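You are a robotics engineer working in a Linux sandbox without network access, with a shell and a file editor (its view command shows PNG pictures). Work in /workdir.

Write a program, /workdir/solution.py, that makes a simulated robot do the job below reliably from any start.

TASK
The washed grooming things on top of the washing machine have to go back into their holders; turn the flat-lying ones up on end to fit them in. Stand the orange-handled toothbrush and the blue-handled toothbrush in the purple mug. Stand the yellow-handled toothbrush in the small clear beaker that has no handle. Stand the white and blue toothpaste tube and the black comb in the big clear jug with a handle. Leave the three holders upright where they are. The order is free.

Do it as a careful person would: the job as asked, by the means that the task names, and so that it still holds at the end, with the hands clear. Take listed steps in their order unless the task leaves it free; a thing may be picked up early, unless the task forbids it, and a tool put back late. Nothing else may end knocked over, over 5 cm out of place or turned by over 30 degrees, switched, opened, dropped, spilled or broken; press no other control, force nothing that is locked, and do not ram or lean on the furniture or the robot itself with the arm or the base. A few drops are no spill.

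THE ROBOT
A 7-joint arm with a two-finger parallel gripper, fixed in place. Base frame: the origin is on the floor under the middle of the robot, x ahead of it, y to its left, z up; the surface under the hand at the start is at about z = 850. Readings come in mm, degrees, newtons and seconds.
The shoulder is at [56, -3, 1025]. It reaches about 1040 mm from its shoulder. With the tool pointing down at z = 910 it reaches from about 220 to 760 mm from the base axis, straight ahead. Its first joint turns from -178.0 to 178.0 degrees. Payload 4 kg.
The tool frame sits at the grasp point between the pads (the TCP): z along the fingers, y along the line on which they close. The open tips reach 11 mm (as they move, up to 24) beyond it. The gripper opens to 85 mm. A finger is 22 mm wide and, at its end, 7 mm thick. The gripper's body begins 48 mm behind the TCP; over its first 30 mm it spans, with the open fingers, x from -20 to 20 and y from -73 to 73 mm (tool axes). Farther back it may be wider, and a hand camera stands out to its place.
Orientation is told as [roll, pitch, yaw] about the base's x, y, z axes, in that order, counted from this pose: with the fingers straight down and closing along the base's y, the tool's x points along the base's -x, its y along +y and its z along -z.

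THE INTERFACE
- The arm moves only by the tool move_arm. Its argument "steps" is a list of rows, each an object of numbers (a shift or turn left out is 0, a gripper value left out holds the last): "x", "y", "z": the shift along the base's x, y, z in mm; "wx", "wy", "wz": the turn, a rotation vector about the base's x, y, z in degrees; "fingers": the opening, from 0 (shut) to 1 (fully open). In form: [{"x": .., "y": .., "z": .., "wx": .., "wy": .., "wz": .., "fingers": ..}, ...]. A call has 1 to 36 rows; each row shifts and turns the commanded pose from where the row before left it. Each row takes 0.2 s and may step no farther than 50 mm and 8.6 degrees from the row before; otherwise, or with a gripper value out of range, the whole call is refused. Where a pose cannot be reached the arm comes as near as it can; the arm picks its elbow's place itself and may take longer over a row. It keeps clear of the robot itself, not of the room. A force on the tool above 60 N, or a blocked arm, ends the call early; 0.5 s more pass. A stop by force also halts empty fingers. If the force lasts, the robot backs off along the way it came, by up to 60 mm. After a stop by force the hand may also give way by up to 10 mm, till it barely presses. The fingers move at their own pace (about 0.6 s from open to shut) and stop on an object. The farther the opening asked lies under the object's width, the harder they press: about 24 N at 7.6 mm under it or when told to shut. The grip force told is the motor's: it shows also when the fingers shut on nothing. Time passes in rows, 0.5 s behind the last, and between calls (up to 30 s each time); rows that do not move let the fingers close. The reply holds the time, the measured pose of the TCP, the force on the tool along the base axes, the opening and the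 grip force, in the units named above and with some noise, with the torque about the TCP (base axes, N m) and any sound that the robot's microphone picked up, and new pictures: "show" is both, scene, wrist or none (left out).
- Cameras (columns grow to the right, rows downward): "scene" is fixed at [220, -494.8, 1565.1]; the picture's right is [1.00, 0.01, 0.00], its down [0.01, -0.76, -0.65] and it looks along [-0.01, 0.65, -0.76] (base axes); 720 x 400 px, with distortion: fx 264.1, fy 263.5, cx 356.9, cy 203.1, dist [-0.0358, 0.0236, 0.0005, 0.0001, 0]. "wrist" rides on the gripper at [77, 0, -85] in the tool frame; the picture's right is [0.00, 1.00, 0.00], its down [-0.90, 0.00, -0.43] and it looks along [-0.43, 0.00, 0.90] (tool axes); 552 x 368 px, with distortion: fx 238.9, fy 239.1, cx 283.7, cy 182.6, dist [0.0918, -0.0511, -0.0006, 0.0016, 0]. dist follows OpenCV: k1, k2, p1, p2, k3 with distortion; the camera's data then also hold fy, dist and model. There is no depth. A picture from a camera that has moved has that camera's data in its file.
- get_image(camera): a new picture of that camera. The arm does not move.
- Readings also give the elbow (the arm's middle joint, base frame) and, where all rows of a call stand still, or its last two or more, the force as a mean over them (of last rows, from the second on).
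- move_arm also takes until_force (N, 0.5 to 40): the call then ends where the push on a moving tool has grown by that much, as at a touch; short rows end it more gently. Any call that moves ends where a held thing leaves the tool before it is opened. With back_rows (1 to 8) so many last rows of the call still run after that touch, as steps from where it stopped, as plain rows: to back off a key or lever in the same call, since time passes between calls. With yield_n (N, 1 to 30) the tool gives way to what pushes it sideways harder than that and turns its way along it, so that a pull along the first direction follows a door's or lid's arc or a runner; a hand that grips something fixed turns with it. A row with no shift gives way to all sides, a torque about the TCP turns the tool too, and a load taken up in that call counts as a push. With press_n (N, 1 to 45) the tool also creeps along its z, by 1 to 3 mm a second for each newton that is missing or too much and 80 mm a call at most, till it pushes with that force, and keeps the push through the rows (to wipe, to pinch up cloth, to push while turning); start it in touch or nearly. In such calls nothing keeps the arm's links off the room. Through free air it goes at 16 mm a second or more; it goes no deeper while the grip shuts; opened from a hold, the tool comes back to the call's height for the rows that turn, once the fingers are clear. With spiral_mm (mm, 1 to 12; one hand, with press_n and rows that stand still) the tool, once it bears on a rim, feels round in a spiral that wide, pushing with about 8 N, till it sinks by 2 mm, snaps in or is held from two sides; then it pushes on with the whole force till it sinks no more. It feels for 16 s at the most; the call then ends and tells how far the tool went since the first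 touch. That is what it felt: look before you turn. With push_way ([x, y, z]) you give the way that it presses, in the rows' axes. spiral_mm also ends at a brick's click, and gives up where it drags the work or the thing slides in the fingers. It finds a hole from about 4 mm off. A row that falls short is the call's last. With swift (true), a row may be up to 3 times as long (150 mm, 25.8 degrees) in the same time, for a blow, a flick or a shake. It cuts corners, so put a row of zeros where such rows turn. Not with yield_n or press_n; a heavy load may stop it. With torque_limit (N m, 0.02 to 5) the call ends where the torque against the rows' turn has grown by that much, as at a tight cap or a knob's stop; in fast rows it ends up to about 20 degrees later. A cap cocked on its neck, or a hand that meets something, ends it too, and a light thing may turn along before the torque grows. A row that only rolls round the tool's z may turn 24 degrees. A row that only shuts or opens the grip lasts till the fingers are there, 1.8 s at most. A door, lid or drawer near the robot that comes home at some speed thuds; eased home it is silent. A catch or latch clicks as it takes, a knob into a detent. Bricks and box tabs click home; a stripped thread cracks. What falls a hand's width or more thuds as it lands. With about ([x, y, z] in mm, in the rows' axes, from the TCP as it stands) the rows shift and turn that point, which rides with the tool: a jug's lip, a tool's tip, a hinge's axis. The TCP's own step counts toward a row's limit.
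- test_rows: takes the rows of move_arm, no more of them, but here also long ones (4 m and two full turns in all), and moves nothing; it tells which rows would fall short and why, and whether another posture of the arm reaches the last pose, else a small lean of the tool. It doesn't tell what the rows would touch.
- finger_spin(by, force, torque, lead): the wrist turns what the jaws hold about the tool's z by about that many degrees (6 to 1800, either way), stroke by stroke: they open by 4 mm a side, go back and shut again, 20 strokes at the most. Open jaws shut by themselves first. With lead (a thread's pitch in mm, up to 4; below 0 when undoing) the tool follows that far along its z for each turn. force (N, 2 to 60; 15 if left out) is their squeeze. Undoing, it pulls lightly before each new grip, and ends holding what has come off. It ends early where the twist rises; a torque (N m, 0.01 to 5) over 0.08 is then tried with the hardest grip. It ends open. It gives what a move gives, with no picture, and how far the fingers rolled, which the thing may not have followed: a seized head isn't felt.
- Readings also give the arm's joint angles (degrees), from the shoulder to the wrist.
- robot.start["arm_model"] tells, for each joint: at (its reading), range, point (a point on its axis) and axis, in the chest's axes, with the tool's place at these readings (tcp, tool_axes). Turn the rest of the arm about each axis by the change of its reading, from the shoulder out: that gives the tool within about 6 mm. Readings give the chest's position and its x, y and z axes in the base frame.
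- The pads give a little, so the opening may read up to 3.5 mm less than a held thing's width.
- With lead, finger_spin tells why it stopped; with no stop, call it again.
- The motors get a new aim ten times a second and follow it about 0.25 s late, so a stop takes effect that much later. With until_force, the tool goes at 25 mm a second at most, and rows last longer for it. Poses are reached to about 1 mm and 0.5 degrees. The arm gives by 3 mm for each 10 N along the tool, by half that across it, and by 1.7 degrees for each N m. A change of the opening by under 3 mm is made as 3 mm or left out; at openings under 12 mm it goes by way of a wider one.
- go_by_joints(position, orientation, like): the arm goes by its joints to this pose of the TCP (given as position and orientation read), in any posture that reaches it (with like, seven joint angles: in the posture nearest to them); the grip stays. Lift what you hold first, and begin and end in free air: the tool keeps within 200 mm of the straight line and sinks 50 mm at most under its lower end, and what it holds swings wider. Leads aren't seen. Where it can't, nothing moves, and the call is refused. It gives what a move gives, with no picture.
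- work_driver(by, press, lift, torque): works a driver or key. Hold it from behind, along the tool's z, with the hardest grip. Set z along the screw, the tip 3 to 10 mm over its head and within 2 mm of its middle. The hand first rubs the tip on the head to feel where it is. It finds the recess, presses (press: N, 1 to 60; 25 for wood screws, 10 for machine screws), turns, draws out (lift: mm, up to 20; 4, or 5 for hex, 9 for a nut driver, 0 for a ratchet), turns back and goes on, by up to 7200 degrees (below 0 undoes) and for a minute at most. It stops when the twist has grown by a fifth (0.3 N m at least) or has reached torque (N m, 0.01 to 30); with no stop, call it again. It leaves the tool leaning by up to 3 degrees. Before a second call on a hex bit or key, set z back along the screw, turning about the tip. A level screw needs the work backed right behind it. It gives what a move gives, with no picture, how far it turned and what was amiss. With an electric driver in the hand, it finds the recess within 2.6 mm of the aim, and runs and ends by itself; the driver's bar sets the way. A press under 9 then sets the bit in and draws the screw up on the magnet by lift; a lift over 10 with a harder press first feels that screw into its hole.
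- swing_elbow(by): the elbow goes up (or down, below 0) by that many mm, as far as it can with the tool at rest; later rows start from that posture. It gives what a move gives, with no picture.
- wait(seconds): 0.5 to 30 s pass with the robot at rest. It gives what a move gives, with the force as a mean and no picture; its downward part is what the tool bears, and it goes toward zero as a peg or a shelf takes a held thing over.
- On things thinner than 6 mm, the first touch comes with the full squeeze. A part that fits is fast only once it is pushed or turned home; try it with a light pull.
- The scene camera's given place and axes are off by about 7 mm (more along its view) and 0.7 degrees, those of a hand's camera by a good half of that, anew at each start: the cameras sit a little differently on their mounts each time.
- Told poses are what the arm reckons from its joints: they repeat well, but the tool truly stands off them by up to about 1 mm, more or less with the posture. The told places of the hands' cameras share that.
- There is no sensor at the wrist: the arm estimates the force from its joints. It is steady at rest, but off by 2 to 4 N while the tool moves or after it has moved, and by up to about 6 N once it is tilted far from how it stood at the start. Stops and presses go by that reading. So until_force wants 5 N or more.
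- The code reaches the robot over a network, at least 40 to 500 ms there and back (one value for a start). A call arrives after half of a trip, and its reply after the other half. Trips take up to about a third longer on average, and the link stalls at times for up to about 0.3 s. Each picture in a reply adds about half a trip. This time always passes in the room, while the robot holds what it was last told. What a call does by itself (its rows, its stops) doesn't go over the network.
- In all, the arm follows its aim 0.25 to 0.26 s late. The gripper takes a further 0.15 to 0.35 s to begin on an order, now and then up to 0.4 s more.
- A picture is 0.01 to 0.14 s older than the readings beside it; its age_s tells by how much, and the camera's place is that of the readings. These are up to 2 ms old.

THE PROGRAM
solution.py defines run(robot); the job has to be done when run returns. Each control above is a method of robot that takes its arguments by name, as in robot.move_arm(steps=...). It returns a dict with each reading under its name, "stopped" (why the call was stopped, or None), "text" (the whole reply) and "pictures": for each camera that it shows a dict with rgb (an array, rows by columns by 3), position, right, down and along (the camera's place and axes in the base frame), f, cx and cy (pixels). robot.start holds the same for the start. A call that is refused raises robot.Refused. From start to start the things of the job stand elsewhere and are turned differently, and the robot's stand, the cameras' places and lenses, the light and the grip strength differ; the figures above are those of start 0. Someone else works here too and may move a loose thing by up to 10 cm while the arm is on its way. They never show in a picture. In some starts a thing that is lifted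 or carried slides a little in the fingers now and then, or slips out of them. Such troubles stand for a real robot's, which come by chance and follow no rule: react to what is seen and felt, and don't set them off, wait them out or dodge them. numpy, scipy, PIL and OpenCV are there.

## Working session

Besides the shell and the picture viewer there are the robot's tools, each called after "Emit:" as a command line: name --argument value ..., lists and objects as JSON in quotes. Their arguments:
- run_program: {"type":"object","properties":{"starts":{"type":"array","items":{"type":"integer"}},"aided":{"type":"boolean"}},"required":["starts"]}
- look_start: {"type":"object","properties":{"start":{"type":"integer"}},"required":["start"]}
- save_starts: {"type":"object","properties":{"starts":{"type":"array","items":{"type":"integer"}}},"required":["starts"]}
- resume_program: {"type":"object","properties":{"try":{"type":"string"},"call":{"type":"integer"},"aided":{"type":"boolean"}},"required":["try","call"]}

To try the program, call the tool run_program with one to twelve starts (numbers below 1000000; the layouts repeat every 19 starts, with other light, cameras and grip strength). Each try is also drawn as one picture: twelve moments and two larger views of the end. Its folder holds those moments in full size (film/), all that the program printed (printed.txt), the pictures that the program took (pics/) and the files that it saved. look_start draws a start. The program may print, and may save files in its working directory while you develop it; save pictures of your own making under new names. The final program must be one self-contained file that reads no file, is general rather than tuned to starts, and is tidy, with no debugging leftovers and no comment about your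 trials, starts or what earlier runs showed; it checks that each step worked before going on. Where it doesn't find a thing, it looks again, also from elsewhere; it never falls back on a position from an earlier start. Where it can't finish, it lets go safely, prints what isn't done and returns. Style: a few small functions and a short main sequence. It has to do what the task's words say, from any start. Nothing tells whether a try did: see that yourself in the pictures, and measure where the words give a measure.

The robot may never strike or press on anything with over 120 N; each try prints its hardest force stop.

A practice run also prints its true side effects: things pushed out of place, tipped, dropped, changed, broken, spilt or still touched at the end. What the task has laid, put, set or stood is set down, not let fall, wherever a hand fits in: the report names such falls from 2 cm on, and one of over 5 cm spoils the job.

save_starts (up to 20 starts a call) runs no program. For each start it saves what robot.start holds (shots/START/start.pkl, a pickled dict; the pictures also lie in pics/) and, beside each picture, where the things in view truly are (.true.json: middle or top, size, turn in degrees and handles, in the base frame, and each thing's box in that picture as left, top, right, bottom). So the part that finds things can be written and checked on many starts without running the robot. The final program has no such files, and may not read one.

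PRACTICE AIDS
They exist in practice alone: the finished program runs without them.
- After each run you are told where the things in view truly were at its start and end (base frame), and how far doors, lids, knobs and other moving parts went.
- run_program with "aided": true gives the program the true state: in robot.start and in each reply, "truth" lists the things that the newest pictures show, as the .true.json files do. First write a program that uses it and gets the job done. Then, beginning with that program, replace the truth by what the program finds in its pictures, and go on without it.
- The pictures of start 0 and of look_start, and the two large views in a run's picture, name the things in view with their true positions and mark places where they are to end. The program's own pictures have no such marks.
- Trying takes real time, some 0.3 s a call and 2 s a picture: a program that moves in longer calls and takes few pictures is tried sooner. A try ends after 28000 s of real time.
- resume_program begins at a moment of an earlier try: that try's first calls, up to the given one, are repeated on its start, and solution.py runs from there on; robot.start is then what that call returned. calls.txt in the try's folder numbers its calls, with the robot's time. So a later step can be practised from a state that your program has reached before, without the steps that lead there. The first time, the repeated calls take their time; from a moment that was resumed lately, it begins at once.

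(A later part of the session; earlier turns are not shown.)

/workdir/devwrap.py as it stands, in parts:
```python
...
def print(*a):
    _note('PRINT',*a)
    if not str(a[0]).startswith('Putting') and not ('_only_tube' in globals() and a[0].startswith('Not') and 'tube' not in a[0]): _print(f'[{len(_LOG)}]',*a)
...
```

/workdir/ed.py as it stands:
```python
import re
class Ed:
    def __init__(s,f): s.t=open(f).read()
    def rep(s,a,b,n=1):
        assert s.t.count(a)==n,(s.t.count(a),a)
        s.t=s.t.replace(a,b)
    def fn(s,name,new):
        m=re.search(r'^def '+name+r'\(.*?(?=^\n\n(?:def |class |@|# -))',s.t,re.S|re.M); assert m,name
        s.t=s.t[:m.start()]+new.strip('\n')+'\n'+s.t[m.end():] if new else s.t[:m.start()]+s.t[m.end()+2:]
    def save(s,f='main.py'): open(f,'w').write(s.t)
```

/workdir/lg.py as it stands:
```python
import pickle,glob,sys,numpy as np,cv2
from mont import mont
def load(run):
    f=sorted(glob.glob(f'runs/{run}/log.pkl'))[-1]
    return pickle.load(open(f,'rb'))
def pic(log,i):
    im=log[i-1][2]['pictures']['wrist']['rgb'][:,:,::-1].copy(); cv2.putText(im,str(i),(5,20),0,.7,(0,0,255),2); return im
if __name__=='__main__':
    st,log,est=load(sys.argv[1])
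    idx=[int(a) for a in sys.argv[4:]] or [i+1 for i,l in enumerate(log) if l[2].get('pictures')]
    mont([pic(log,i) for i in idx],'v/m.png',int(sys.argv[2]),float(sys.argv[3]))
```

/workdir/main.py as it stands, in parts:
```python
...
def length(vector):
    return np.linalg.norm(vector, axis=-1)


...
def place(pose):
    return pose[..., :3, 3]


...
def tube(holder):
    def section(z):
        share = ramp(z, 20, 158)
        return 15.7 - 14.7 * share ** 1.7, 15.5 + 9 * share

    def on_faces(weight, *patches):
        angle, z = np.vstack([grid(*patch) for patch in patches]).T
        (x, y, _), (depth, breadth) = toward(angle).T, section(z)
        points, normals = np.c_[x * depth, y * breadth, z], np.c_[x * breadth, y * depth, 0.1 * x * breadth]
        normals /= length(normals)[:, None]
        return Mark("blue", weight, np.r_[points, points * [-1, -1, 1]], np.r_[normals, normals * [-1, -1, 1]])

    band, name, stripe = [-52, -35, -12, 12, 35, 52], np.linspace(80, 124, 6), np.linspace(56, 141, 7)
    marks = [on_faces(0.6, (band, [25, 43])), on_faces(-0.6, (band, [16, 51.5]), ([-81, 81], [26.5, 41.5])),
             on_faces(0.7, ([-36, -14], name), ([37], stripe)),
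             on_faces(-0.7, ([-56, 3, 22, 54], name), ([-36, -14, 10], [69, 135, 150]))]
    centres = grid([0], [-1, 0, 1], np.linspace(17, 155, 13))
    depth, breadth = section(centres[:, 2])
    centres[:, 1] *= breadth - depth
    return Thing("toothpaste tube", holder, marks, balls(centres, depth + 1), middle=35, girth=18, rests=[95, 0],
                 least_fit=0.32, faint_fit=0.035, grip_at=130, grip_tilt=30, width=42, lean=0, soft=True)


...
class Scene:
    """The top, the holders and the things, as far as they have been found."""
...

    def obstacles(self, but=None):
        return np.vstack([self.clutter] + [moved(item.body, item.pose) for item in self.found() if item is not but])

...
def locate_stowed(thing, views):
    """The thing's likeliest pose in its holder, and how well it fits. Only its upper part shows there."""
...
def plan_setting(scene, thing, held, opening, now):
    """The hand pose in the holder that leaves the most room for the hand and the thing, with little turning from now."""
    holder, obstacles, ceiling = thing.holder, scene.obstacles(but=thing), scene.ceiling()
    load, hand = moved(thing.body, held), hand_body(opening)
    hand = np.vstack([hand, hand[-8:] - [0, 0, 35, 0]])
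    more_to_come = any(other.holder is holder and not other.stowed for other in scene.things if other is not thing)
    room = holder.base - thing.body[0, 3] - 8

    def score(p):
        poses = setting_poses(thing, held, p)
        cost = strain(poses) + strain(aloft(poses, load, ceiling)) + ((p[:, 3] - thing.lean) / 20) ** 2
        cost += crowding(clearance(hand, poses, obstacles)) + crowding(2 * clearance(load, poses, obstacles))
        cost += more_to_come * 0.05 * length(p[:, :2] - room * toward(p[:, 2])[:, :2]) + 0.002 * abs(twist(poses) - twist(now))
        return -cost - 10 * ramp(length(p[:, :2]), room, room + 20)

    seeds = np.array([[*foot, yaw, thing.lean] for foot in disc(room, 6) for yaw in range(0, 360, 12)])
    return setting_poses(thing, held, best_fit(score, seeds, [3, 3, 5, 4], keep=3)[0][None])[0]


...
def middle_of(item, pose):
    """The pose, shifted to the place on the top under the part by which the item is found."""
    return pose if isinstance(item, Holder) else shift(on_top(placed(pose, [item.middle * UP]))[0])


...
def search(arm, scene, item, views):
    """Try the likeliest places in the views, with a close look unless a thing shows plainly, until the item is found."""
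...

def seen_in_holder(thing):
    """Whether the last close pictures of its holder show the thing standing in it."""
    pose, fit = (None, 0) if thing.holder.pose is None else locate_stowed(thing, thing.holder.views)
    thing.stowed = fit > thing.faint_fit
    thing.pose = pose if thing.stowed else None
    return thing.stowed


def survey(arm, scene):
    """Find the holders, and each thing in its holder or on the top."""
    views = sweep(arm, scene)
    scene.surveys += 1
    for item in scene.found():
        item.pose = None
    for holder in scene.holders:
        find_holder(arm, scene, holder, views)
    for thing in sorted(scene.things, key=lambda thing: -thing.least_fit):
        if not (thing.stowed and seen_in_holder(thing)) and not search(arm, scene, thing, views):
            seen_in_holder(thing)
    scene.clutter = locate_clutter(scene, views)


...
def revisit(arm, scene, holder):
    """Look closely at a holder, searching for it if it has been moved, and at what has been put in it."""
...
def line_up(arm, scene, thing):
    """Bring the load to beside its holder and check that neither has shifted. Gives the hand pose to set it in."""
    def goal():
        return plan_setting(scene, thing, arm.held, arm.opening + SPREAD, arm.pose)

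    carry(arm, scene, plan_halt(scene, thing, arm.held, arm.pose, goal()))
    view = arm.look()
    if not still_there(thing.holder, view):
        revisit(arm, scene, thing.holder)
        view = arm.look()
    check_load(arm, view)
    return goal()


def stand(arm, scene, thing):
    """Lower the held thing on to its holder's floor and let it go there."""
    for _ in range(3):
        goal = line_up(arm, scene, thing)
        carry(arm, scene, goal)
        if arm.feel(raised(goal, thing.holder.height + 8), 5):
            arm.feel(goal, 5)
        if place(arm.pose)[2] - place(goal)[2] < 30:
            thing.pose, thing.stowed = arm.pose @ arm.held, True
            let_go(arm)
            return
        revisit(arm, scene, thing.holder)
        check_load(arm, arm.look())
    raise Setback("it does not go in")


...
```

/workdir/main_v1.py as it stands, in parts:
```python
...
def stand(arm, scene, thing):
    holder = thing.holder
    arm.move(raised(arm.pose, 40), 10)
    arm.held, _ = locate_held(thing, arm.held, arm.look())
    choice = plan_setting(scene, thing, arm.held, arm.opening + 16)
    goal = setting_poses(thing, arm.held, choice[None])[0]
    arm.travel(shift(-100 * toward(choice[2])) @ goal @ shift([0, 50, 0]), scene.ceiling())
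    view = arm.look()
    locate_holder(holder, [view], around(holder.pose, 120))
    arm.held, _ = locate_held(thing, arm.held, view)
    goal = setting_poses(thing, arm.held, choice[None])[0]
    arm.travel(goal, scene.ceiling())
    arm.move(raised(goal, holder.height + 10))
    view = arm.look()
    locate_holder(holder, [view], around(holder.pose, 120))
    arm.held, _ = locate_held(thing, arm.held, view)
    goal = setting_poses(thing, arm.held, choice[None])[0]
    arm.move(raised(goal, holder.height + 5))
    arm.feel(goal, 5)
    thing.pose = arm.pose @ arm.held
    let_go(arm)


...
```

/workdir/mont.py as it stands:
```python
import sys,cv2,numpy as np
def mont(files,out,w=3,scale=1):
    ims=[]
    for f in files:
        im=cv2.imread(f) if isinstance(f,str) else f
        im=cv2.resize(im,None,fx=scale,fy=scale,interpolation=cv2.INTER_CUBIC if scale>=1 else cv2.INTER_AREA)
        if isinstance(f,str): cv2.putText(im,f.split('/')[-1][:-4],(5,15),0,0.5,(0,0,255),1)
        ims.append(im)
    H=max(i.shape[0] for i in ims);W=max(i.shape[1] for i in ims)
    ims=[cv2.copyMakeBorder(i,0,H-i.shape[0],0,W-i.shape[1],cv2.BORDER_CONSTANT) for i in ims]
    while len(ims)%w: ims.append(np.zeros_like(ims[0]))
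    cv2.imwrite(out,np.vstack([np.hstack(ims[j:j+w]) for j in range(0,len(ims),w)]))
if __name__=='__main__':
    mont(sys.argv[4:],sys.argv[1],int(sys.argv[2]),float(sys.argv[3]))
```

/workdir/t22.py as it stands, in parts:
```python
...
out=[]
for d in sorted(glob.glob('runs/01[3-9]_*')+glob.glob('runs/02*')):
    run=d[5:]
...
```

Emit:
run_program --starts '[30,31,32,33,34,35]'

```text
start 30: the program ran to its end; ended at 506 s after 214 calls; force stops 0; side effects: none; picture: runs/028_start30/film.png
truly, at the start (base frame, mm): toothbrush middle [489.0, 106.0, 856.0], turned 67.0 degrees; purple tooth mug middle [453.0, 388.0, 894.0], turned -36.0 degrees; toothbrush middle [558.0, 164.0, 856.0], turned 67.0 degrees; mint paste tube middle [307.0, 580.0, 929.0], turned -152.0 degrees; measuring jug middle [695.0, 279.0, 913.0], turned 55.0 degrees; comb middle [233.0, 374.0, 852.0], turned -135.0 degrees; toothbrush middle [357.0, 295.0, 856.0], turned 67.0 degrees; rinsing beaker middle [439.0, 695.0, 893.0], turned 113.0 degrees; washing machine soap drawer middle [199.0, 405.0, 747.0], slid to 0.0 (shut 0.0, open 160.0)
truly, at the end (base frame, mm): toothbrush middle [476.0, 373.0, 942.0], turned -14.0 degrees; purple tooth mug middle [453.0, 388.0, 894.0], turned -35.0 degrees; toothbrush middle [478.0, 383.0, 937.0], turned -15.0 degrees; mint paste tube middle [713.0, 308.0, 933.0], turned 153.0 degrees; measuring jug middle [695.0, 279.0, 913.0], turned 55.0 degrees; comb middle [703.0, 293.0, 933.0], turned -118.0 degrees; toothbrush middle [462.0, 703.0, 939.0], turned 23.0 degrees; rinsing beaker middle [439.0, 695.0, 893.0], turned 113.0 degrees
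truly, parts that move: washing machine soap drawer slides from 0 (shut) to 160 (open) mm: 0 at the start, 0 to 0 on the way, 0 at the end; washing machine programme dial turns from 0 (shut) to 300 (open) degrees: 0 at the start, 0 to 0 on the way, 0 at the end; ultrasonic cleaner lid turns from 0 (shut) to 100 (open) degrees: -0 at the start, -0 to -0 on the way, -0 at the end; washer tap lever turns from 0 (shut) to 90 (open) degrees: 90 at the start, 90 to 90 on the way, 90 at the end; hand soap bottle pump slides from 0 (shut) to 13 (open) mm: -0 at the start, -0 to -0 on the way, -0 at the end; basin tap lever turns from 0 (shut) to 28 (open) degrees: -0 at the start, -0 to -0 on the way, -0 at the end

start 31: the program ran to its end; ended at 449 s after 211 calls; force stops 0; side effects: none; picture: runs/028_start31/film.png
truly, at the start (base frame, mm): toothbrush middle [489.0, 106.0, 856.0], turned 68.0 degrees; purple tooth mug middle [551.0, 291.0, 894.0], turned -3.0 degrees; toothbrush middle [558.0, 164.0, 856.0], turned 68.0 degrees; mint paste tube middle [536.0, 665.0, 929.0], turned -101.0 degrees; measuring jug middle [681.0, 351.0, 913.0], turned 139.0 degrees; comb middle [343.0, 539.0, 852.0], turned 74.0 degrees; toothbrush middle [356.0, 295.0, 856.0], turned 68.0 degrees; rinsing beaker middle [225.0, 394.0, 893.0], turned 85.0 degrees
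truly, at the end (base frame, mm): toothbrush middle [561.0, 264.0, 939.0], turned -10.0 degrees; purple tooth mug middle [551.0, 291.0, 894.0], turned -3.0 degrees; toothbrush middle [571.0, 274.0, 937.0], turned -27.0 degrees; mint paste tube middle [666.0, 360.0, 933.0], turned -123.0 degrees; measuring jug middle [681.0, 351.0, 913.0], turned 139.0 degrees; comb middle [652.0, 369.0, 933.0], turned 150.0 degrees; toothbrush middle [249.0, 384.0, 939.0], turned -4.0 degrees; rinsing beaker middle [225.0, 394.0, 893.0], turned 85.0 degrees
truly, parts that move: washing machine soap drawer slides from 0 (shut) to 160 (open) mm: 0 at the start, 0 to 0 on the way, 0 at the end; washing machine programme dial turns from 0 (shut) to 300 (open) degrees: 0 at the start, 0 to 0 on the way, 0 at the end; washing machine power button slides from 0 (shut) to 3 (open) mm: -0 at the start, -0 to -0 on the way, -0 at the end; washing machine start button slides from 0 (shut) to 3 (open) mm: -0 at the start, -0 to -0 on the way, -0 at the end; washer tap lever turns from 0 (shut) to 90 (open) degrees: 90 at the start, 90 to 90 on the way, 90 at the end; hand soap bottle pump slides from 0 (shut) to 13 (open) mm: -0 at the start, -0 to -0 on the way, -0 at the end; ultrasonic cleaner lid turns from 0 (shut) to 100 (open) degrees: -0 at the start, -0 to -0 on the way, -0 at the end; tumble dryer water tank slides from 0 (shut) to 200 (open) mm: 0 at the start, 0 to 0 on the way, 0 at the end

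start 32: the program ran to its end; ended at 460 s after 213 calls; force stops 0; side effects: none; picture: runs/028_start32/film.png
truly, at the start (base frame, mm): toothbrush middle [418.0, 106.0, 856.0], turned 67.0 degrees; purple tooth mug middle [477.0, 356.0, 894.0], turned 141.0 degrees; toothbrush middle [487.0, 164.0, 856.0], turned 67.0 degrees; mint paste tube middle [424.0, 673.0, 929.0], turned 98.0 degrees; measuring jug middle [624.0, 374.0, 913.0], turned 134.0 degrees; comb middle [395.0, 333.0, 852.0], turned -46.0 degrees; toothbrush middle [286.0, 295.0, 856.0], turned 67.0 degrees; rinsing beaker middle [287.0, 601.0, 893.0], turned 21.0 degrees; washing machine soap drawer middle [128.0, 405.0, 747.0], slid to 0.0 (shut 0.0, open 160.0); washing machine programme dial middle [186.0, 201.0, 760.0], turned to 0.0 degrees (shut 0.0, open 300.0)
truly, at the end (base frame, mm): toothbrush middle [496.0, 337.0, 938.0], turned -21.0 degrees; purple tooth mug middle [477.0, 356.0, 894.0], turned 141.0 degrees; toothbrush middle [501.0, 350.0, 937.0], turned -21.0 degrees; mint paste tube middle [623.0, 384.0, 933.0], turned 76.0 degrees; measuring jug middle [624.0, 374.0, 913.0], turned 134.0 degrees; comb middle [605.0, 389.0, 933.0], turned 167.0 degrees; toothbrush middle [312.0, 606.0, 939.0], turned 19.0 degrees; rinsing beaker middle [287.0, 601.0, 893.0], turned 21.0 degrees; hair wax jar lid middle [438.0, 580.0, 883.0], turned -45.0 degrees
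truly, parts that move: washing machine soap drawer slides from 0 (shut) to 160 (open) mm: 0 at the start, 0 to 0 on the way, 0 at the end; washing machine programme dial turns from 0 (shut) to 300 (open) degrees: 0 at the start, 0 to 0 on the way, 0 at the end; washer tap lever turns from 0 (shut) to 90 (open) degrees: 90 at the start, 90 to 90 on the way, 90 at the end; hand soap bottle pump slides from 0 (shut) to 13 (open) mm: -0 at the start, -0 to -0 on the way, -0 at the end; ultrasonic cleaner lid turns from 0 (shut) to 100 (open) degrees: -0 at the start, -0 to -0 on the way, -0 at the end; basin tap lever turns from 0 (shut) to 28 (open) degrees: -0 at the start, -0 to -0 on the way, -0 at the end

start 33: the program ran to its end; ended at 560 s after 211 calls; force stops 0; side effects: none; picture: runs/028_start33/film.png
truly, at the start (base frame, mm): toothbrush middle [489.0, 35.0, 856.0], turned 68.0 degrees; purple tooth mug middle [585.0, 402.0, 894.0], turned -145.0 degrees; toothbrush middle [558.0, 93.0, 856.0], turned 68.0 degrees; mint paste tube middle [448.0, 627.0, 929.0], turned -170.0 degrees; measuring jug middle [657.0, 182.0, 913.0], turned -178.0 degrees; comb middle [451.0, 297.0, 852.0], turned 159.0 degrees; toothbrush middle [356.0, 224.0, 856.0], turned 68.0 degrees; rinsing beaker middle [333.0, 398.0, 893.0], turned 119.0 degrees; hair wax jar lid middle [509.0, 509.0, 883.0], turned -45.0 degrees; hair wax jar middle [509.0, 509.0, 867.0], turned -45.0 degrees; washing machine programme dial middle [257.0, 130.0, 760.0], turned to 0.0 degrees (shut 0.0, open 300.0)
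truly, at the end (base frame, mm): toothbrush middle [603.0, 383.0, 940.0], turned -11.0 degrees; purple tooth mug middle [585.0, 402.0, 894.0], turned -145.0 degrees; mint paste tube middle [639.0, 191.0, 933.0], turned 168.0 degrees; measuring jug middle [657.0, 182.0, 913.0], turned -178.0 degrees; comb middle [633.0, 175.0, 933.0], turned -106.0 degrees; toothbrush middle [357.0, 392.0, 939.0], turned -7.0 degrees; rinsing beaker middle [333.0, 398.0, 893.0], turned 119.0 degrees; hair wax jar lid middle [509.0, 509.0, 883.0], turned -45.0 degrees
truly, parts that move: washing machine programme dial turns from 0 (shut) to 300 (open) degrees: 0 at the start, 0 to 0 on the way, 0 at the end; washing machine soap drawer slides from 0 (shut) to 160 (open) mm: 0 at the start, 0 to 0 on the way, 0 at the end; washer tap lever turns from 0 (shut) to 90 (open) degrees: 90 at the start, 90 to 90 on the way, 90 at the end; hand soap bottle pump slides from 0 (shut) to 13 (open) mm: -0 at the start, -0 to -0 on the way, -0 at the end; washing machine power button slides from 0 (shut) to 3 (open) mm: -0 at the start, -0 to -0 on the way, -0 at the end; washing machine start button slides from 0 (shut) to 3 (open) mm: -0 at the start, -0 to -0 on the way, -0 at the end; basin tap lever turns from 0 (shut) to 28 (open) degrees: -0 at the start, -0 to -0 on the way, -0 at the end; ultrasonic cleaner lid turns from 0 (shut) to 100 (open) degrees: -0 at the start, -0 to -0 on the way, -0 at the end

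start 34: the program ran to its end; ended at 552 s after 213 calls; force stops 0; side effects: none; picture: runs/028_start34/film.png
truly, at the start (base frame, mm): toothbrush middle [454.0, 71.0, 856.0], turned 68.0 degrees; purple tooth mug middle [486.0, 422.0, 894.0], turned 95.0 degrees; toothbrush middle [523.0, 129.0, 856.0], turned 68.0 degrees; mint paste tube middle [355.0, 598.0, 929.0], turned 9.0 degrees; measuring jug middle [644.0, 278.0, 913.0], turned -16.0 degrees; comb middle [398.0, 365.0, 852.0], turned 130.0 degrees; toothbrush middle [321.0, 260.0, 856.0], turned 68.0 degrees; rinsing beaker middle [194.0, 404.0, 893.0], turned -147.0 degrees; washing machine soap drawer middle [164.0, 370.0, 747.0], slid to 0.0 (shut 0.0, open 160.0)
truly, at the end (base frame, mm): toothbrush middle [510.0, 407.0, 942.0], turned -15.0 degrees; purple tooth mug middle [487.0, 422.0, 894.0], turned 95.0 degrees; toothbrush middle [512.0, 419.0, 937.0], turned 5.0 degrees; mint paste tube middle [664.0, 281.0, 933.0], turned -25.0 degrees; measuring jug middle [644.0, 278.0, 913.0], turned -16.0 degrees; comb middle [657.0, 267.0, 933.0], turned 64.0 degrees; toothbrush middle [220.0, 402.0, 939.0], turned 14.0 degrees; rinsing beaker middle [195.0, 404.0, 893.0], turned -147.0 degrees; hair wax jar lid middle [474.0, 545.0, 883.0], turned -45.0 degrees
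truly, parts that move: washing machine soap drawer slides from 0 (shut) to 160 (open) mm: 0 at the start, 0 to 0 on the way, 0 at the end; washer tap lever turns from 0 (shut) to 90 (open) degrees: 90 at the start, 90 to 90 on the way, 90 at the end; ultrasonic cleaner lid turns from 0 (shut) to 100 (open) degrees: -0 at the start, -0 to -0 on the way, -0 at the end; washing machine programme dial turns from 0 (shut) to 300 (open) degrees: 0 at the start, 0 to 0 on the way, 0 at the end; hand soap bottle pump slides from 0 (shut) to 13 (open) mm: -0 at the start, -0 to -0 on the way, -0 at the end; basin tap lever turns from 0 (shut) to 28 (open) degrees: -0 at the start, -0 to -0 on the way, -0 at the end; ultrasonic cleaner start button slides from 0 (shut) to 3 (open) mm: -0 at the start, -0 to -0 on the way, -0 at the end

start 35: the program ran to its end; ended at 1609 s after 453 calls; force stops 0; side effects: none; picture: runs/028_start35/film.png
truly, at the start (base frame, mm): toothbrush middle [418.0, 106.0, 856.0], turned 68.0 degrees; purple tooth mug middle [573.0, 501.0, 894.0], turned -130.0 degrees; toothbrush middle [487.0, 164.0, 856.0], turned 68.0 degrees; mint paste tube middle [195.0, 549.0, 929.0], turned -127.0 degrees; measuring jug middle [622.0, 348.0, 913.0], turned 1.0 degrees; comb middle [480.0, 278.0, 852.0], turned 157.0 degrees; toothbrush middle [286.0, 295.0, 856.0], turned 68.0 degrees; rinsing beaker middle [94.0, 459.0, 893.0], turned 58.0 degrees; mouthwash bottle cap middle [566.0, -99.0, 1051.0], turned -45.0 degrees; mouthwash bottle middle [566.0, -99.0, 974.0], turned -45.0 degrees; cold cream jar lid middle [651.0, -28.0, 939.0], turned -35.0 degrees; cold cream jar middle [651.0, -28.0, 916.0], turned -35.0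 degrees
truly, at the end (base frame, mm): toothbrush middle [595.0, 485.0, 941.0], turned -5.0 degrees; purple tooth mug middle [573.0, 501.0, 894.0], turned -130.0 degrees; toothbrush middle [598.0, 495.0, 937.0], turned -4.0 degrees; mint paste tube middle [648.0, 357.0, 933.0], turned 162.0 degrees; measuring jug middle [622.0, 348.0, 913.0], turned 1.0 degrees; comb middle [639.0, 341.0, 933.0], turned 73.0 degrees; toothbrush middle [73.0, 472.0, 939.0], turned 151.0 degrees; rinsing beaker middle [94.0, 459.0, 893.0], turned 59.0 degrees; hair wax jar lid middle [438.0, 580.0, 883.0], turned -45.0 degrees
truly, parts that move: washing machine soap drawer slides from 0 (shut) to 160 (open) mm: 0 at the start, 0 to 0 on the way, 0 at the end; washer tap lever turns from 0 (shut) to 90 (open) degrees: 90 at the start, 90 to 90 on the way, 90 at the end; ultrasonic cleaner lid turns from 0 (shut) to 100 (open) degrees: -0 at the start, -0 to -0 on the way, -0 at the end; washing machine programme dial turns from 0 (shut) to 300 (open) degrees: 0 at the start, 0 to 0 on the way, 0 at the end; hand soap bottle pump slides from 0 (shut) to 13 (open) mm: -0 at the start, -0 to -0 on the way, -0 at the end; washing machine power button slides from 0 (shut) to 3 (open) mm: -0 at the start, -0 to -0 on the way, -0 at the end; washing machine start button slides from 0 (shut) to 3 (open) mm: -0 at the start, -0 to -0 on the way, -0 at the end; ultrasonic cleaner start button slides from 0 (shut) to 3 (open) mm: -0 at the start, -0 to -0 on the way, -0 at the end
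```

```bash
cd /workdir; for s in 33 35; do echo "== $s"; cat runs/028_start$s/printed.txt; grep -h "PRINT\|locate_stowed" runs/028_start$s/dbg.txt | cut -c1-170; done; ls runs/028_start33 runs/028_start33/film
```

```text
== 33
[33 142s] PRINT Putting the toothpaste tube in the jug.
[64 292s] locate_stowed toothpaste tube <[639.6 191.7 854. ] z-az -118 lean 0 x-az 77> 0.25 (2.4s)
[64 292s] PRINT Putting the comb in the jug.
[94 452s] locate_stowed toothpaste tube <[639.  192.3 854. ] z-az -86 lean 1 x-az 77> 0.14 (1.9s)
[94 453s] locate_stowed comb <[626.9 161.8 854. ] z-az 72 lean 9 x-az 69> 0.40 (1.0s)
[94 453s] PRINT Putting the blue toothbrush in the mug.
[123 574s] locate_stowed blue toothbrush <[568.6 413.3 854. ] z-az -21 lean 27 x-az 6> 1.01 (0.4s)
[123 574s] PRINT Putting the orange toothbrush in the mug.
[152 685s] locate_stowed blue toothbrush <[569.3 417.  854. ] z-az -25 lean 26 x-az -32> 0.94 (0.9s)
[152 686s] locate_stowed orange toothbrush <[566.8 398.5 854. ] z-az -20 lean 24 x-az -4> 0.97 (0.5s)
[152 686s] PRINT Putting the yellow toothbrush in the beaker.
[181 790s] locate_stowed yellow toothbrush <[311.1 400.7 854. ] z-az -7 lean 30 x-az 30> 0.77 (0.4s)
[208 880s] locate_stowed blue toothbrush <[571.9 417.8 854. ] z-az -28 lean 25 x-az 148> 0.95 (0.5s)
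[208 880s] locate_stowed orange toothbrush <[567.6 397.3 854. ] z-az -19 lean 24 x-az -4> 0.99 (0.4s)
[208 881s] locate_stowed yellow toothbrush <[311.9 400.7 854. ] z-az -7 lean 30 x-az 32> 0.76 (0.4s)
[208 882s] locate_stowed comb <[627.5 161.6 854. ] z-az 73 lean 9 x-az 69> 0.38 (1.2s)
[208 884s] locate_stowed toothpaste tube <[639.  193.1 854. ] z-az -82 lean 1 x-az 79> 0.13 (2.1s)
== 35
[43 206s] PRINT Putting the toothpaste tube in the jug.
[74 333s] locate_stowed toothpaste tube <[652.4 359.6 854. ] z-az -143 lean 3 x-az 69> 0.19 (2.3s)
[74 333s] PRINT Putting the comb in the jug.
[104 487s] locate_stowed toothpaste tube <[677.8 340.9 854. ] z-az 146 lean 9 x-az 156> 0.03 (2.5s)
[104 488s] locate_stowed comb <[638.8 327.4 854. ] z-az 83 lean 9 x-az 78> 0.45 (1.3s)
[104 488s] PRINT Putting the blue toothbrush in the mug.
[133 612s] locate_stowed blue toothbrush <[546.7 498.6 854. ] z-az -1 lean 32 x-az 24> 0.97 (0.5s)
[133 612s] PRINT Putting the orange toothbrush in the mug.
[162 719s] locate_stowed blue toothbrush <[551.5 515.7 854. ] z-az -24 lean 29 x-az -21> 0.82 (0.5s)
[162 720s] locate_stowed orange toothbrush <[550.8 486.5 854. ] z-az 1 lean 27 x-az 20> 1.02 (0.5s)
[162 720s] PRINT Putting the yellow toothbrush in the beaker.
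[192 841s] locate_stowed yellow toothbrush <[113.5 446.  854. ] z-az 158 lean 29 x-az 101> 0.59 (0.4s)
[219 928s] locate_stowed blue toothbrush <[549.5 513.7 854. ] z-az -20 lean 30 x-az 162> 0.78 (0.5s)
[219 929s] locate_stowed orange toothbrush <[550.5 485.4 854. ] z-az 2 lean 27 x-az 20> 1.00 (0.5s)
[219 929s] locate_stowed yellow toothbrush <[112.1 443.9 854. ] z-az 155 lean 28 x-az 101> 0.60 (0.4s)
[219 930s] locate_stowed comb <[636.6 324.9 854. ] z-az 82 lean 11 x-az 59> 0.44 (1.3s)
[235 1137s] locate_stowed toothpaste tube <[675.2 339.1 854. ] z-az 130 lean 9 x-az 158> 0.03 (2.5s)
[262 1241s] locate_stowed blue toothbrush <[550.3 515.5 854. ] z-az -22 lean 30 x-az 155> 0.78 (0.5s)
[262 1241s] locate_stowed orange toothbrush <[551.3 486.7 854. ] z-az 0 lean 26 x-az 17> 0.99 (0.5s)
[262 1242s] locate_stowed yellow toothbrush <[114.3 448.4 854. ] z-az 161 lean 29 x-az 106> 0.61 (0.4s)
[262 1243s] locate_stowed comb <[652.7 339.1 854. ] z-az 130 lean 7 x-az 73> 0.44 (1.3s)
[278 1432s] locate_stowed toothpaste tube <[669.3 330.7 854. ] z-az 94 lean 10 x-az 144> 0.02 (2.0s)
[305 1527s] locate_stowed blue toothbrush <[551.5 516.2 854. ] z-az -24 lean 29 x-az -24> 0.81 (0.3s)
[305 1527s] locate_stowed orange toothbrush <[549.4 485.8 854. ] z-az 2 lean 28 x-az 20> 1.02 (0.4s)
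[305 1527s] locate_stowed yellow toothbrush <[113.3 445.5 854. ] z-az 157 lean 29 x-az 104> 0.63 (0.2s)
[305 1528s] locate_stowed comb <[635.7 328.2 854. ] z-az 74 lean 9 x-az 77> 0.45 (0.9s)
[321 1708s] locate_stowed toothpaste tube <[654.5 354.5 854. ] z-az 24 lean 13 x-az 110> 0.03 (2.0s)
[348 1813s] locate_stowed blue toothbrush <[545.1 504.4 854. ] z-az -6 lean 32 x-az 46> 0.82 (0.5s)
[348 1813s] locate_stowed orange toothbrush <[551.6 487.1 854. ] z-az 0 lean 26 x-az 22> 1.00 (0.5s)
[348 1814s] locate_stowed yellow toothbrush <[113.  445.6 854. ] z-az 157 lean 28 x-az 99> 0.59 (0.3s)
[348 1815s] locate_stowed comb <[654.4 339.1 854. ] z-az 135 lean 7 x-az 71> 0.44 (0.8s)
[364 1976s] locate_stowed toothpaste tube <[672.  333.2 854. ] z-az 107 lean 9 x-az 146> 0.03 (1.5s)
[391 2079s] locate_stowed blue toothbrush <[552.8 516.8 854. ] z-az -25 lean 29 x-az 156> 0.80 (0.3s)
[391 2079s] locate_stowed orange toothbrush <[550.1 486.2 854. ] z-az 1 lean 28 x-az 22> 0.99 (0.3s)
[391 2079s] locate_stowed yellow toothbrush <[113.2 445.9 854. ] z-az 158 lean 28 x-az 99> 0.59 (0.4s)
[391 2080s] locate_stowed comb <[638.3 327.3 854. ] z-az 82 lean 9 x-az 77> 0.44 (1.1s)
[407 2273s] locate_stowed toothpaste tube <[663.2 328.  854. ] z-az 143 lean 11 x-az 156> 0.03 (1.6s)
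[434 2376s] locate_stowed blue toothbrush <[551.1 516.2 854. ] z-az -24 lean 29 x-az 155> 0.79 (0.5s)
[434 2377s] locate_stowed orange toothbrush <[550.9 486.2 854. ] z-az 2 lean 27 x-az 21> 1.00 (0.5s)
[434 2377s] locate_stowed yellow toothbrush <[113. 445. 854.] z-az 157 lean 28 x-az 102> 0.62 (0.4s)
[434 2378s] locate_stowed comb <[652.9 339.3 854. ] z-az 131 lean 7 x-az 71> 0.45 (1.3s)
[450 2548s] locate_stowed toothpaste tube <[677.8 342.6 854. ] z-az 148 lean 10 x-az -19> 0.04 (1.8s)
runs/028_start33:
calls.txt
dbg.txt
film
film.png
log.pkl
pics
printed.txt
solution.py

runs/028_start33/film:
00_0s.png
01_25s.png
02_47s.png
03_72s.png
04_115s.png
05_153s.png
06_199s.png
07_248s.png
08_315s.png
09_392s.png
10_462s.png
11_560s.png
```

View /workdir/runs/028_start33/film.png

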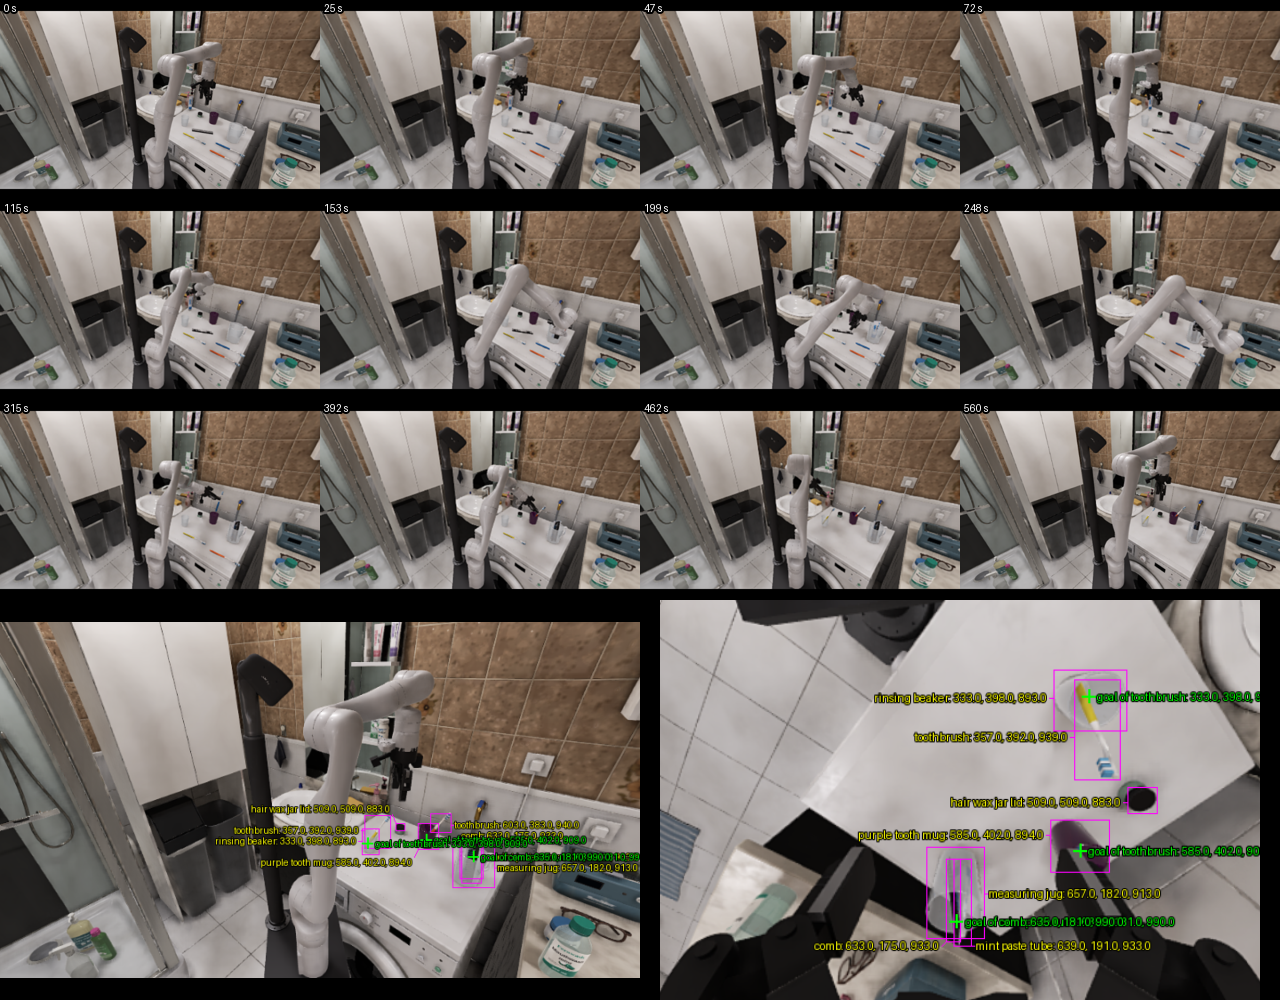

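```bash
cd /workdir && python3 - <<EOF
import lg,cv2
from mont import mont
ims=[]
for run,lo,hi in [('028_start33',148,152),('028_start35',70,74),('028_start35',100,104)]:
    st,log,est=lg.load(run)
    ims+=[lg.pic(log,i) for i in range(lo,hi+1) if log[i-1][2].get('pictures')][-2:]
mont(ims,'v/m.png',2,1.2)
EOF
```

```text
(no output)
```

View /workdir/v/m.png

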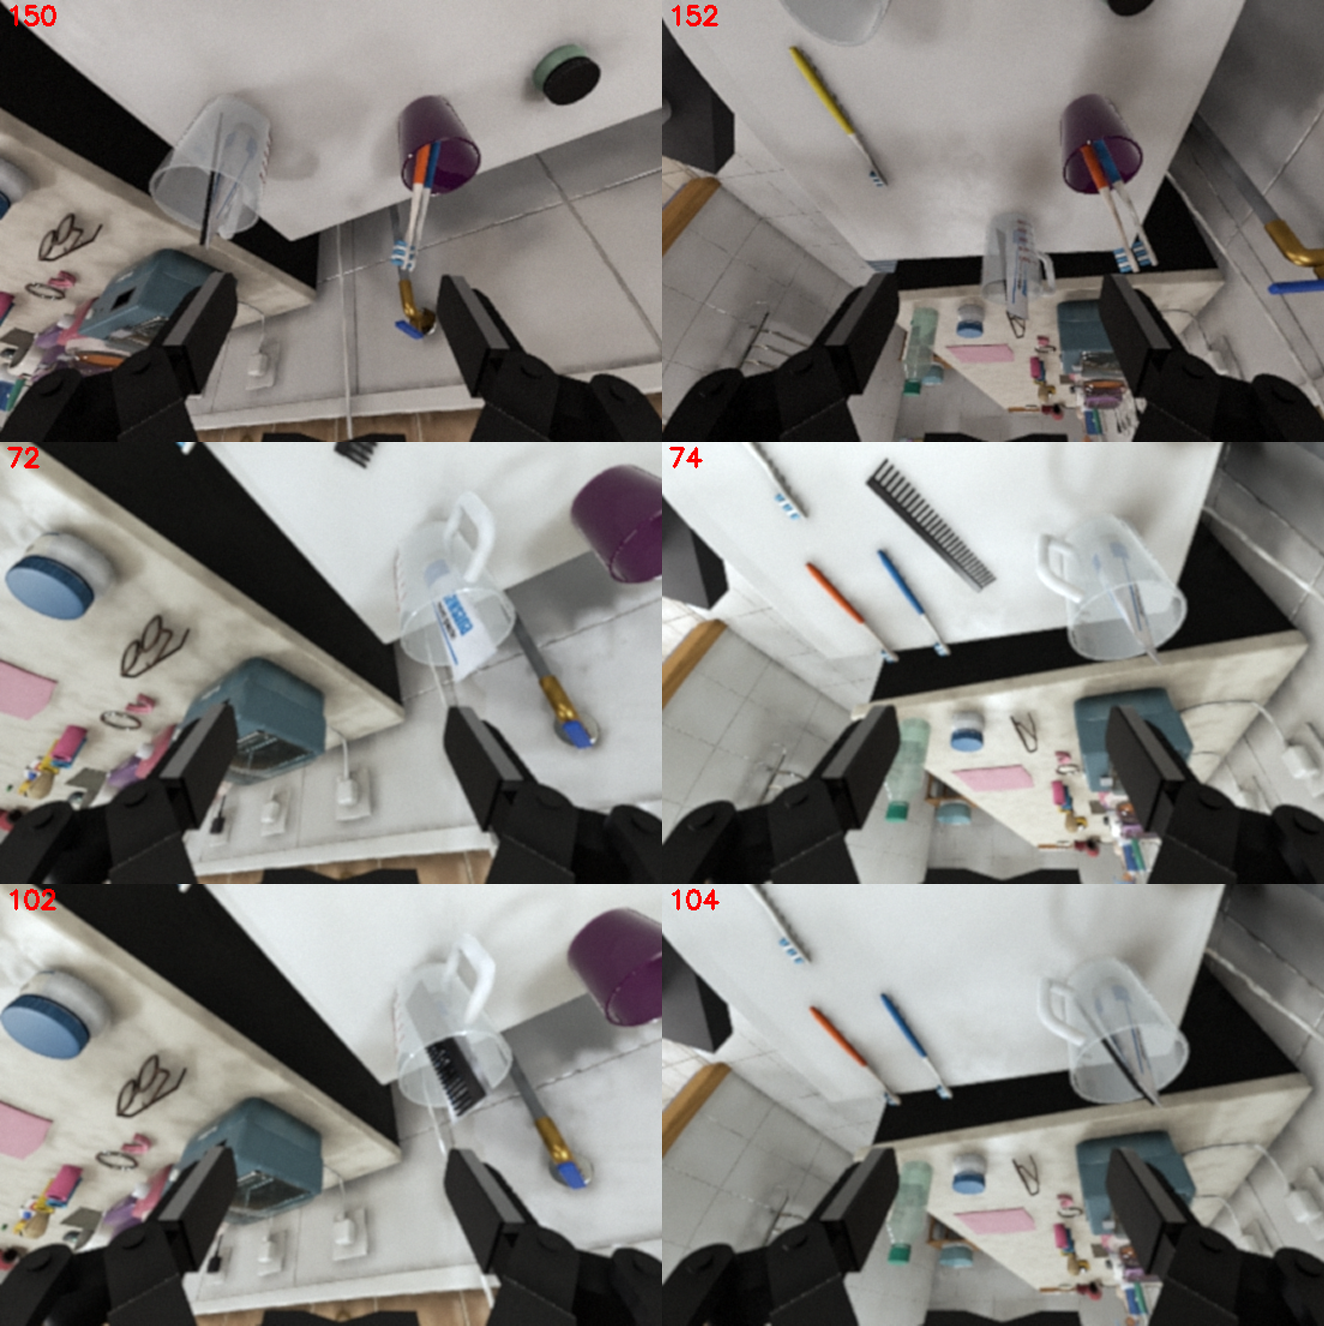

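```bash
cd /workdir && cat > t26.py <<'EOF'
import lg,glob,os,numpy as np,collections
from main import *
D=collections.defaultdict(list)
for d in sorted(glob.glob('runs/01[3-9]_*')+glob.glob('runs/02*')):
    if not os.path.exists(d+'/log.pkl'): continue
    L=lg.load(d[5:])
    if len(L)<3: continue
    st,log,est=L
    for i,n,w,r in est:
        if n!='locate_stowed': continue
        inside='?'
        if 'truth' in st and ('tube' in w[0] or 'comb' in w[0]):
            now={t['name']:t for rr in [st]+[l[2] for l in log[:i]] for t in rr.get('truth',[])}
            t=now.get('mint paste tube' if 'tube' in w[0] else 'comb'); j=now.get('measuring jug')
            if t and j: inside=bool(length(np.subtract(t['centre'],j['centre'])[:2])<60 and 920<t['centre'][2]<950)
        D[w[0].split()[-1],inside].append(round(float(r[1]),2))
for k,v in D.items(): print(k,len(v),np.percentile(v,[0,5,10,25,50,90,100]).round(2), sorted(v)[:12] if k[1] is True else '')
EOF
python3 t26.py
```

```text
('tube', True) 112 [0.05 0.07 0.08 0.15 0.22 0.34 0.36] [0.05, 0.05, 0.06, 0.06, 0.06, 0.06, 0.07, 0.07, 0.07, 0.07, 0.07, 0.08]
('comb', True) 82 [0.3  0.34 0.35 0.39 0.45 0.56 0.64] [0.3, 0.3, 0.3, 0.34, 0.34, 0.35, 0.35, 0.35, 0.35, 0.35, 0.36, 0.36]
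('toothbrush', '?') 384 [0.02 0.7  0.76 0.82 0.94 1.04 1.14] 
('comb', False) 9 [0.12 0.12 0.12 0.12 0.12 0.13 0.14] 
('tube', False) 13 [0.01 0.01 0.01 0.01 0.01 0.01 0.1 ] 
('tube', '?') 23 [0.02 0.03 0.03 0.04 0.1  0.29 0.33] 
('comb', '?') 17 [0.38 0.4  0.42 0.44 0.45 0.57 0.58] 
```

```bash
cd /workdir && grep -h "locate_loose toothpaste" runs/028_start35/dbg.txt | awk '{print $(NF-1)}' | tr '\n' ' '; cp main.py main_v8.py && cat > p9.py <<'EOF'
from ed import Ed
e=Ed('main_v8.py')
e.rep('faint_fit=0.035','faint_fit=0.05')
e.fn('seen_in_holder','''
def seen_in_holder(thing):
    """Whether the last close pictures of its holder show the thing standing in it."""
    pose, fit = (None, 0) if thing.holder.pose is None else locate_stowed(thing, thing.holder.views)
    thing.pose = pose if fit > thing.faint_fit else None
    return thing.pose is not None


def find_thing(arm, scene, thing, views):
    """Find a thing in its holder or on the top. One that was put away and is nowhere else may be behind its neighbour."""
    if not (thing.stowed and seen_in_holder(thing)):
        hidden = thing.stowed and any(other.stowed and other.pose is not None for other in scene.neighbours(thing))
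        thing.stowed = not search(arm, scene, thing, views) and (seen_in_holder(thing) or hidden)
''')
e.rep('''        if not (thing.stowed and seen_in_holder(thing)) and not search(arm, scene, thing, views):
            seen_in_holder(thing)
''','''        find_thing(arm, scene, thing, views)
''')
e.rep('''    def obstacles(self, but=None):''','''    def neighbours(self, thing):
        """The other things that belong in the same holder."""
        return [other for other in self.things if other.holder is thing.holder and other is not thing]

    def obstacles(self, but=None):''')
e.rep('''    more_to_come = any(other.holder is holder and not other.stowed for other in scene.things if other is not thing)
''','''    more_to_come = not all(other.stowed for other in scene.neighbours(thing))
''')
e.rep('''    revisit(arm, scene, thing.holder)
    if not thing.stowed:
''','''    revisit(arm, scene, thing.holder)
    thing.stowed = seen_in_holder(thing)
    if not thing.stowed:
''')
e.rep('''            thing.pose, thing.stowed = arm.pose @ arm.held, True
''','''            thing.pose = arm.pose @ arm.held
''')
e.save()
EOF
python3 p9.py; grep -n "stowed" main.py
```

```text
0.38 0.51 0.67 0.16 0.14 0.31 0.02 0.03 0.05 0.01 0.02 0.06 0.00 0.00 0.09 0.14 0.01 0.08 0.14 0.15 0.30 0.02 0.02 0.03 0.01 0.03 0.04 0.11 0.15 0.26 0.02 0.03 0.04 0.01 0.03 0.14 0.00 0.00 0.00 0.17 0.13 0.27 0.02 0.03 0.06 0.02 0.02 0.06 0.01 0.02 0.14 0.15 0.20 0.29 0.14 0.01 0.08 0.02 0.04 0.04 0.02 0.02 0.03 0.11 0.15 0.26 0.02 0.02 0.04 0.01 0.03 0.14 0.00 0.00 0.00 276:    stowed: bool = False
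385:            elif other is not item and not other.stowed:
532:def locate_stowed(thing, views):
719:    more_to_come = not all(other.stowed for other in scene.neighbours(thing))
939:    pose, fit = (None, 0) if thing.holder.pose is None else locate_stowed(thing, thing.holder.views)
946:    if not (thing.stowed and seen_in_holder(thing)):
947:        hidden = thing.stowed and any(other.stowed and other.pose is not None for other in scene.neighbours(thing))
948:        thing.stowed = not search(arm, scene, thing, views) and (seen_in_holder(thing) or hidden)
978:        if thing.holder is holder and thing.stowed:
1126:    thing.stowed = seen_in_holder(thing)
1127:    if not thing.stowed:
1137:    left = [thing for thing in scene.things if not thing.stowed and thing.tries < 8]
1140:        if thing.pose is not None and thing.holder.pose is not None and not thing.stowed:
1158:        if not thing.stowed:
```

```bash
cd /workdir && cat > p10.py <<'EOF'
from ed import Ed
e=Ed('main.py')
e.fn('find_thing','''
def find_thing(arm, scene, thing, views):
    """Find a thing in its holder or on the top. One that has been seen in its holder may now be behind its neighbour."""
    neighbour_shows = any(other.stowed and other.pose is not None for other in scene.neighbours(thing))
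    if not (thing.stowed and (seen_in_holder(thing) or neighbour_shows)):
        thing.stowed = not search(arm, scene, thing, views) and seen_in_holder(thing)
''')
e.save()
EOF
python3 p10.py; cat > mvd.py <<'EOF'
"""jumps of estimated places within a run"""
import lg,sys,numpy as np
from main import *
S={t.name:t for t in Scene(np.eye(4)).things+Scene(np.eye(4)).holders}
for run in sys.argv[1:]:
    st,log,est=lg.load(run); last={}; out=[]; low={}
    for i,n,w,r in est:
        if n in('locate_loose','locate_holder'):
            t=S[w[0]]
            if r[1]>t.least_fit:
                p=place(middle_of(t,r[0]))
                if w[0] in last and length(p-last[w[0]])>12: out.append(f'{i} {w[0][:6]} {length(p-last[w[0]]):.0f} fit {r[1]:.2f}')
                last[w[0]]=p
    print(run,len(log),'; '.join(out))
EOF
python3 mvd.py 028_start3{0,1,2,3,4,5}
```

```text
028_start30 214 
028_start31 211 
028_start32 213 
028_start33 211 
028_start34 213 
028_start35 453 
```

```bash
cd /workdir && cat > t27.py <<'EOF'
import lg,glob,os,numpy as np
from main import length
for d in sorted(glob.glob('runs/0*')):
    if not os.path.exists(d+'/log.pkl'): continue
    L=lg.load(d[5:]); st,log=L[:2]
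    if 'truth' not in st: continue
    known={}
    for i,r in enumerate([st]+[l[2] for l in log]):
        if r.get('finger_force',0)>4 : break     # up to the first grip
        for t in r.get('truth',[]):
            k=known.setdefault(t['name'],[])
            if not any(length(np.subtract(c,t['centre']))<8 for c in k):
                if len(k)>=(3 if t['name']=='toothbrush' else 1) and t['name'] in('toothbrush','comb','mint paste tube','measuring jug','purple tooth mug','rinsing beaker','hair wax jar'): print(d,i,t['name'],k,t['centre'])
                k.append(t['centre'])
    # later: lying things that are elsewhere, still lying, before any loss
    seen={}
    for i,r in enumerate([st]+[l[2] for l in log]):
        for t in r.get('truth',[]):
            if t['name'] in('toothbrush','comb','measuring jug','purple tooth mug','rinsing beaker') and t['centre'][2] in (856,852,913,894,893):
                k=seen.setdefault(t['name'],[])
                if not any(length(np.subtract(c,t['centre']))<20 for c in k):
                    if len(k)>=(3 if t['name']=='toothbrush' else 1): print('  later',d,i,t['name'],k[-1],t['centre'],'tcp',r['position'])
                    k.append(t['centre'])
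EOF
python3 t27.py | cut -c1-200
```

```text
Traceback (most recent call last):
  File "/workdir/t27.py", line 8, in <module>
    for i,r in enumerate([st]+[l[2] for l in log]):
                               ~^^^
IndexError: tuple index out of range
```

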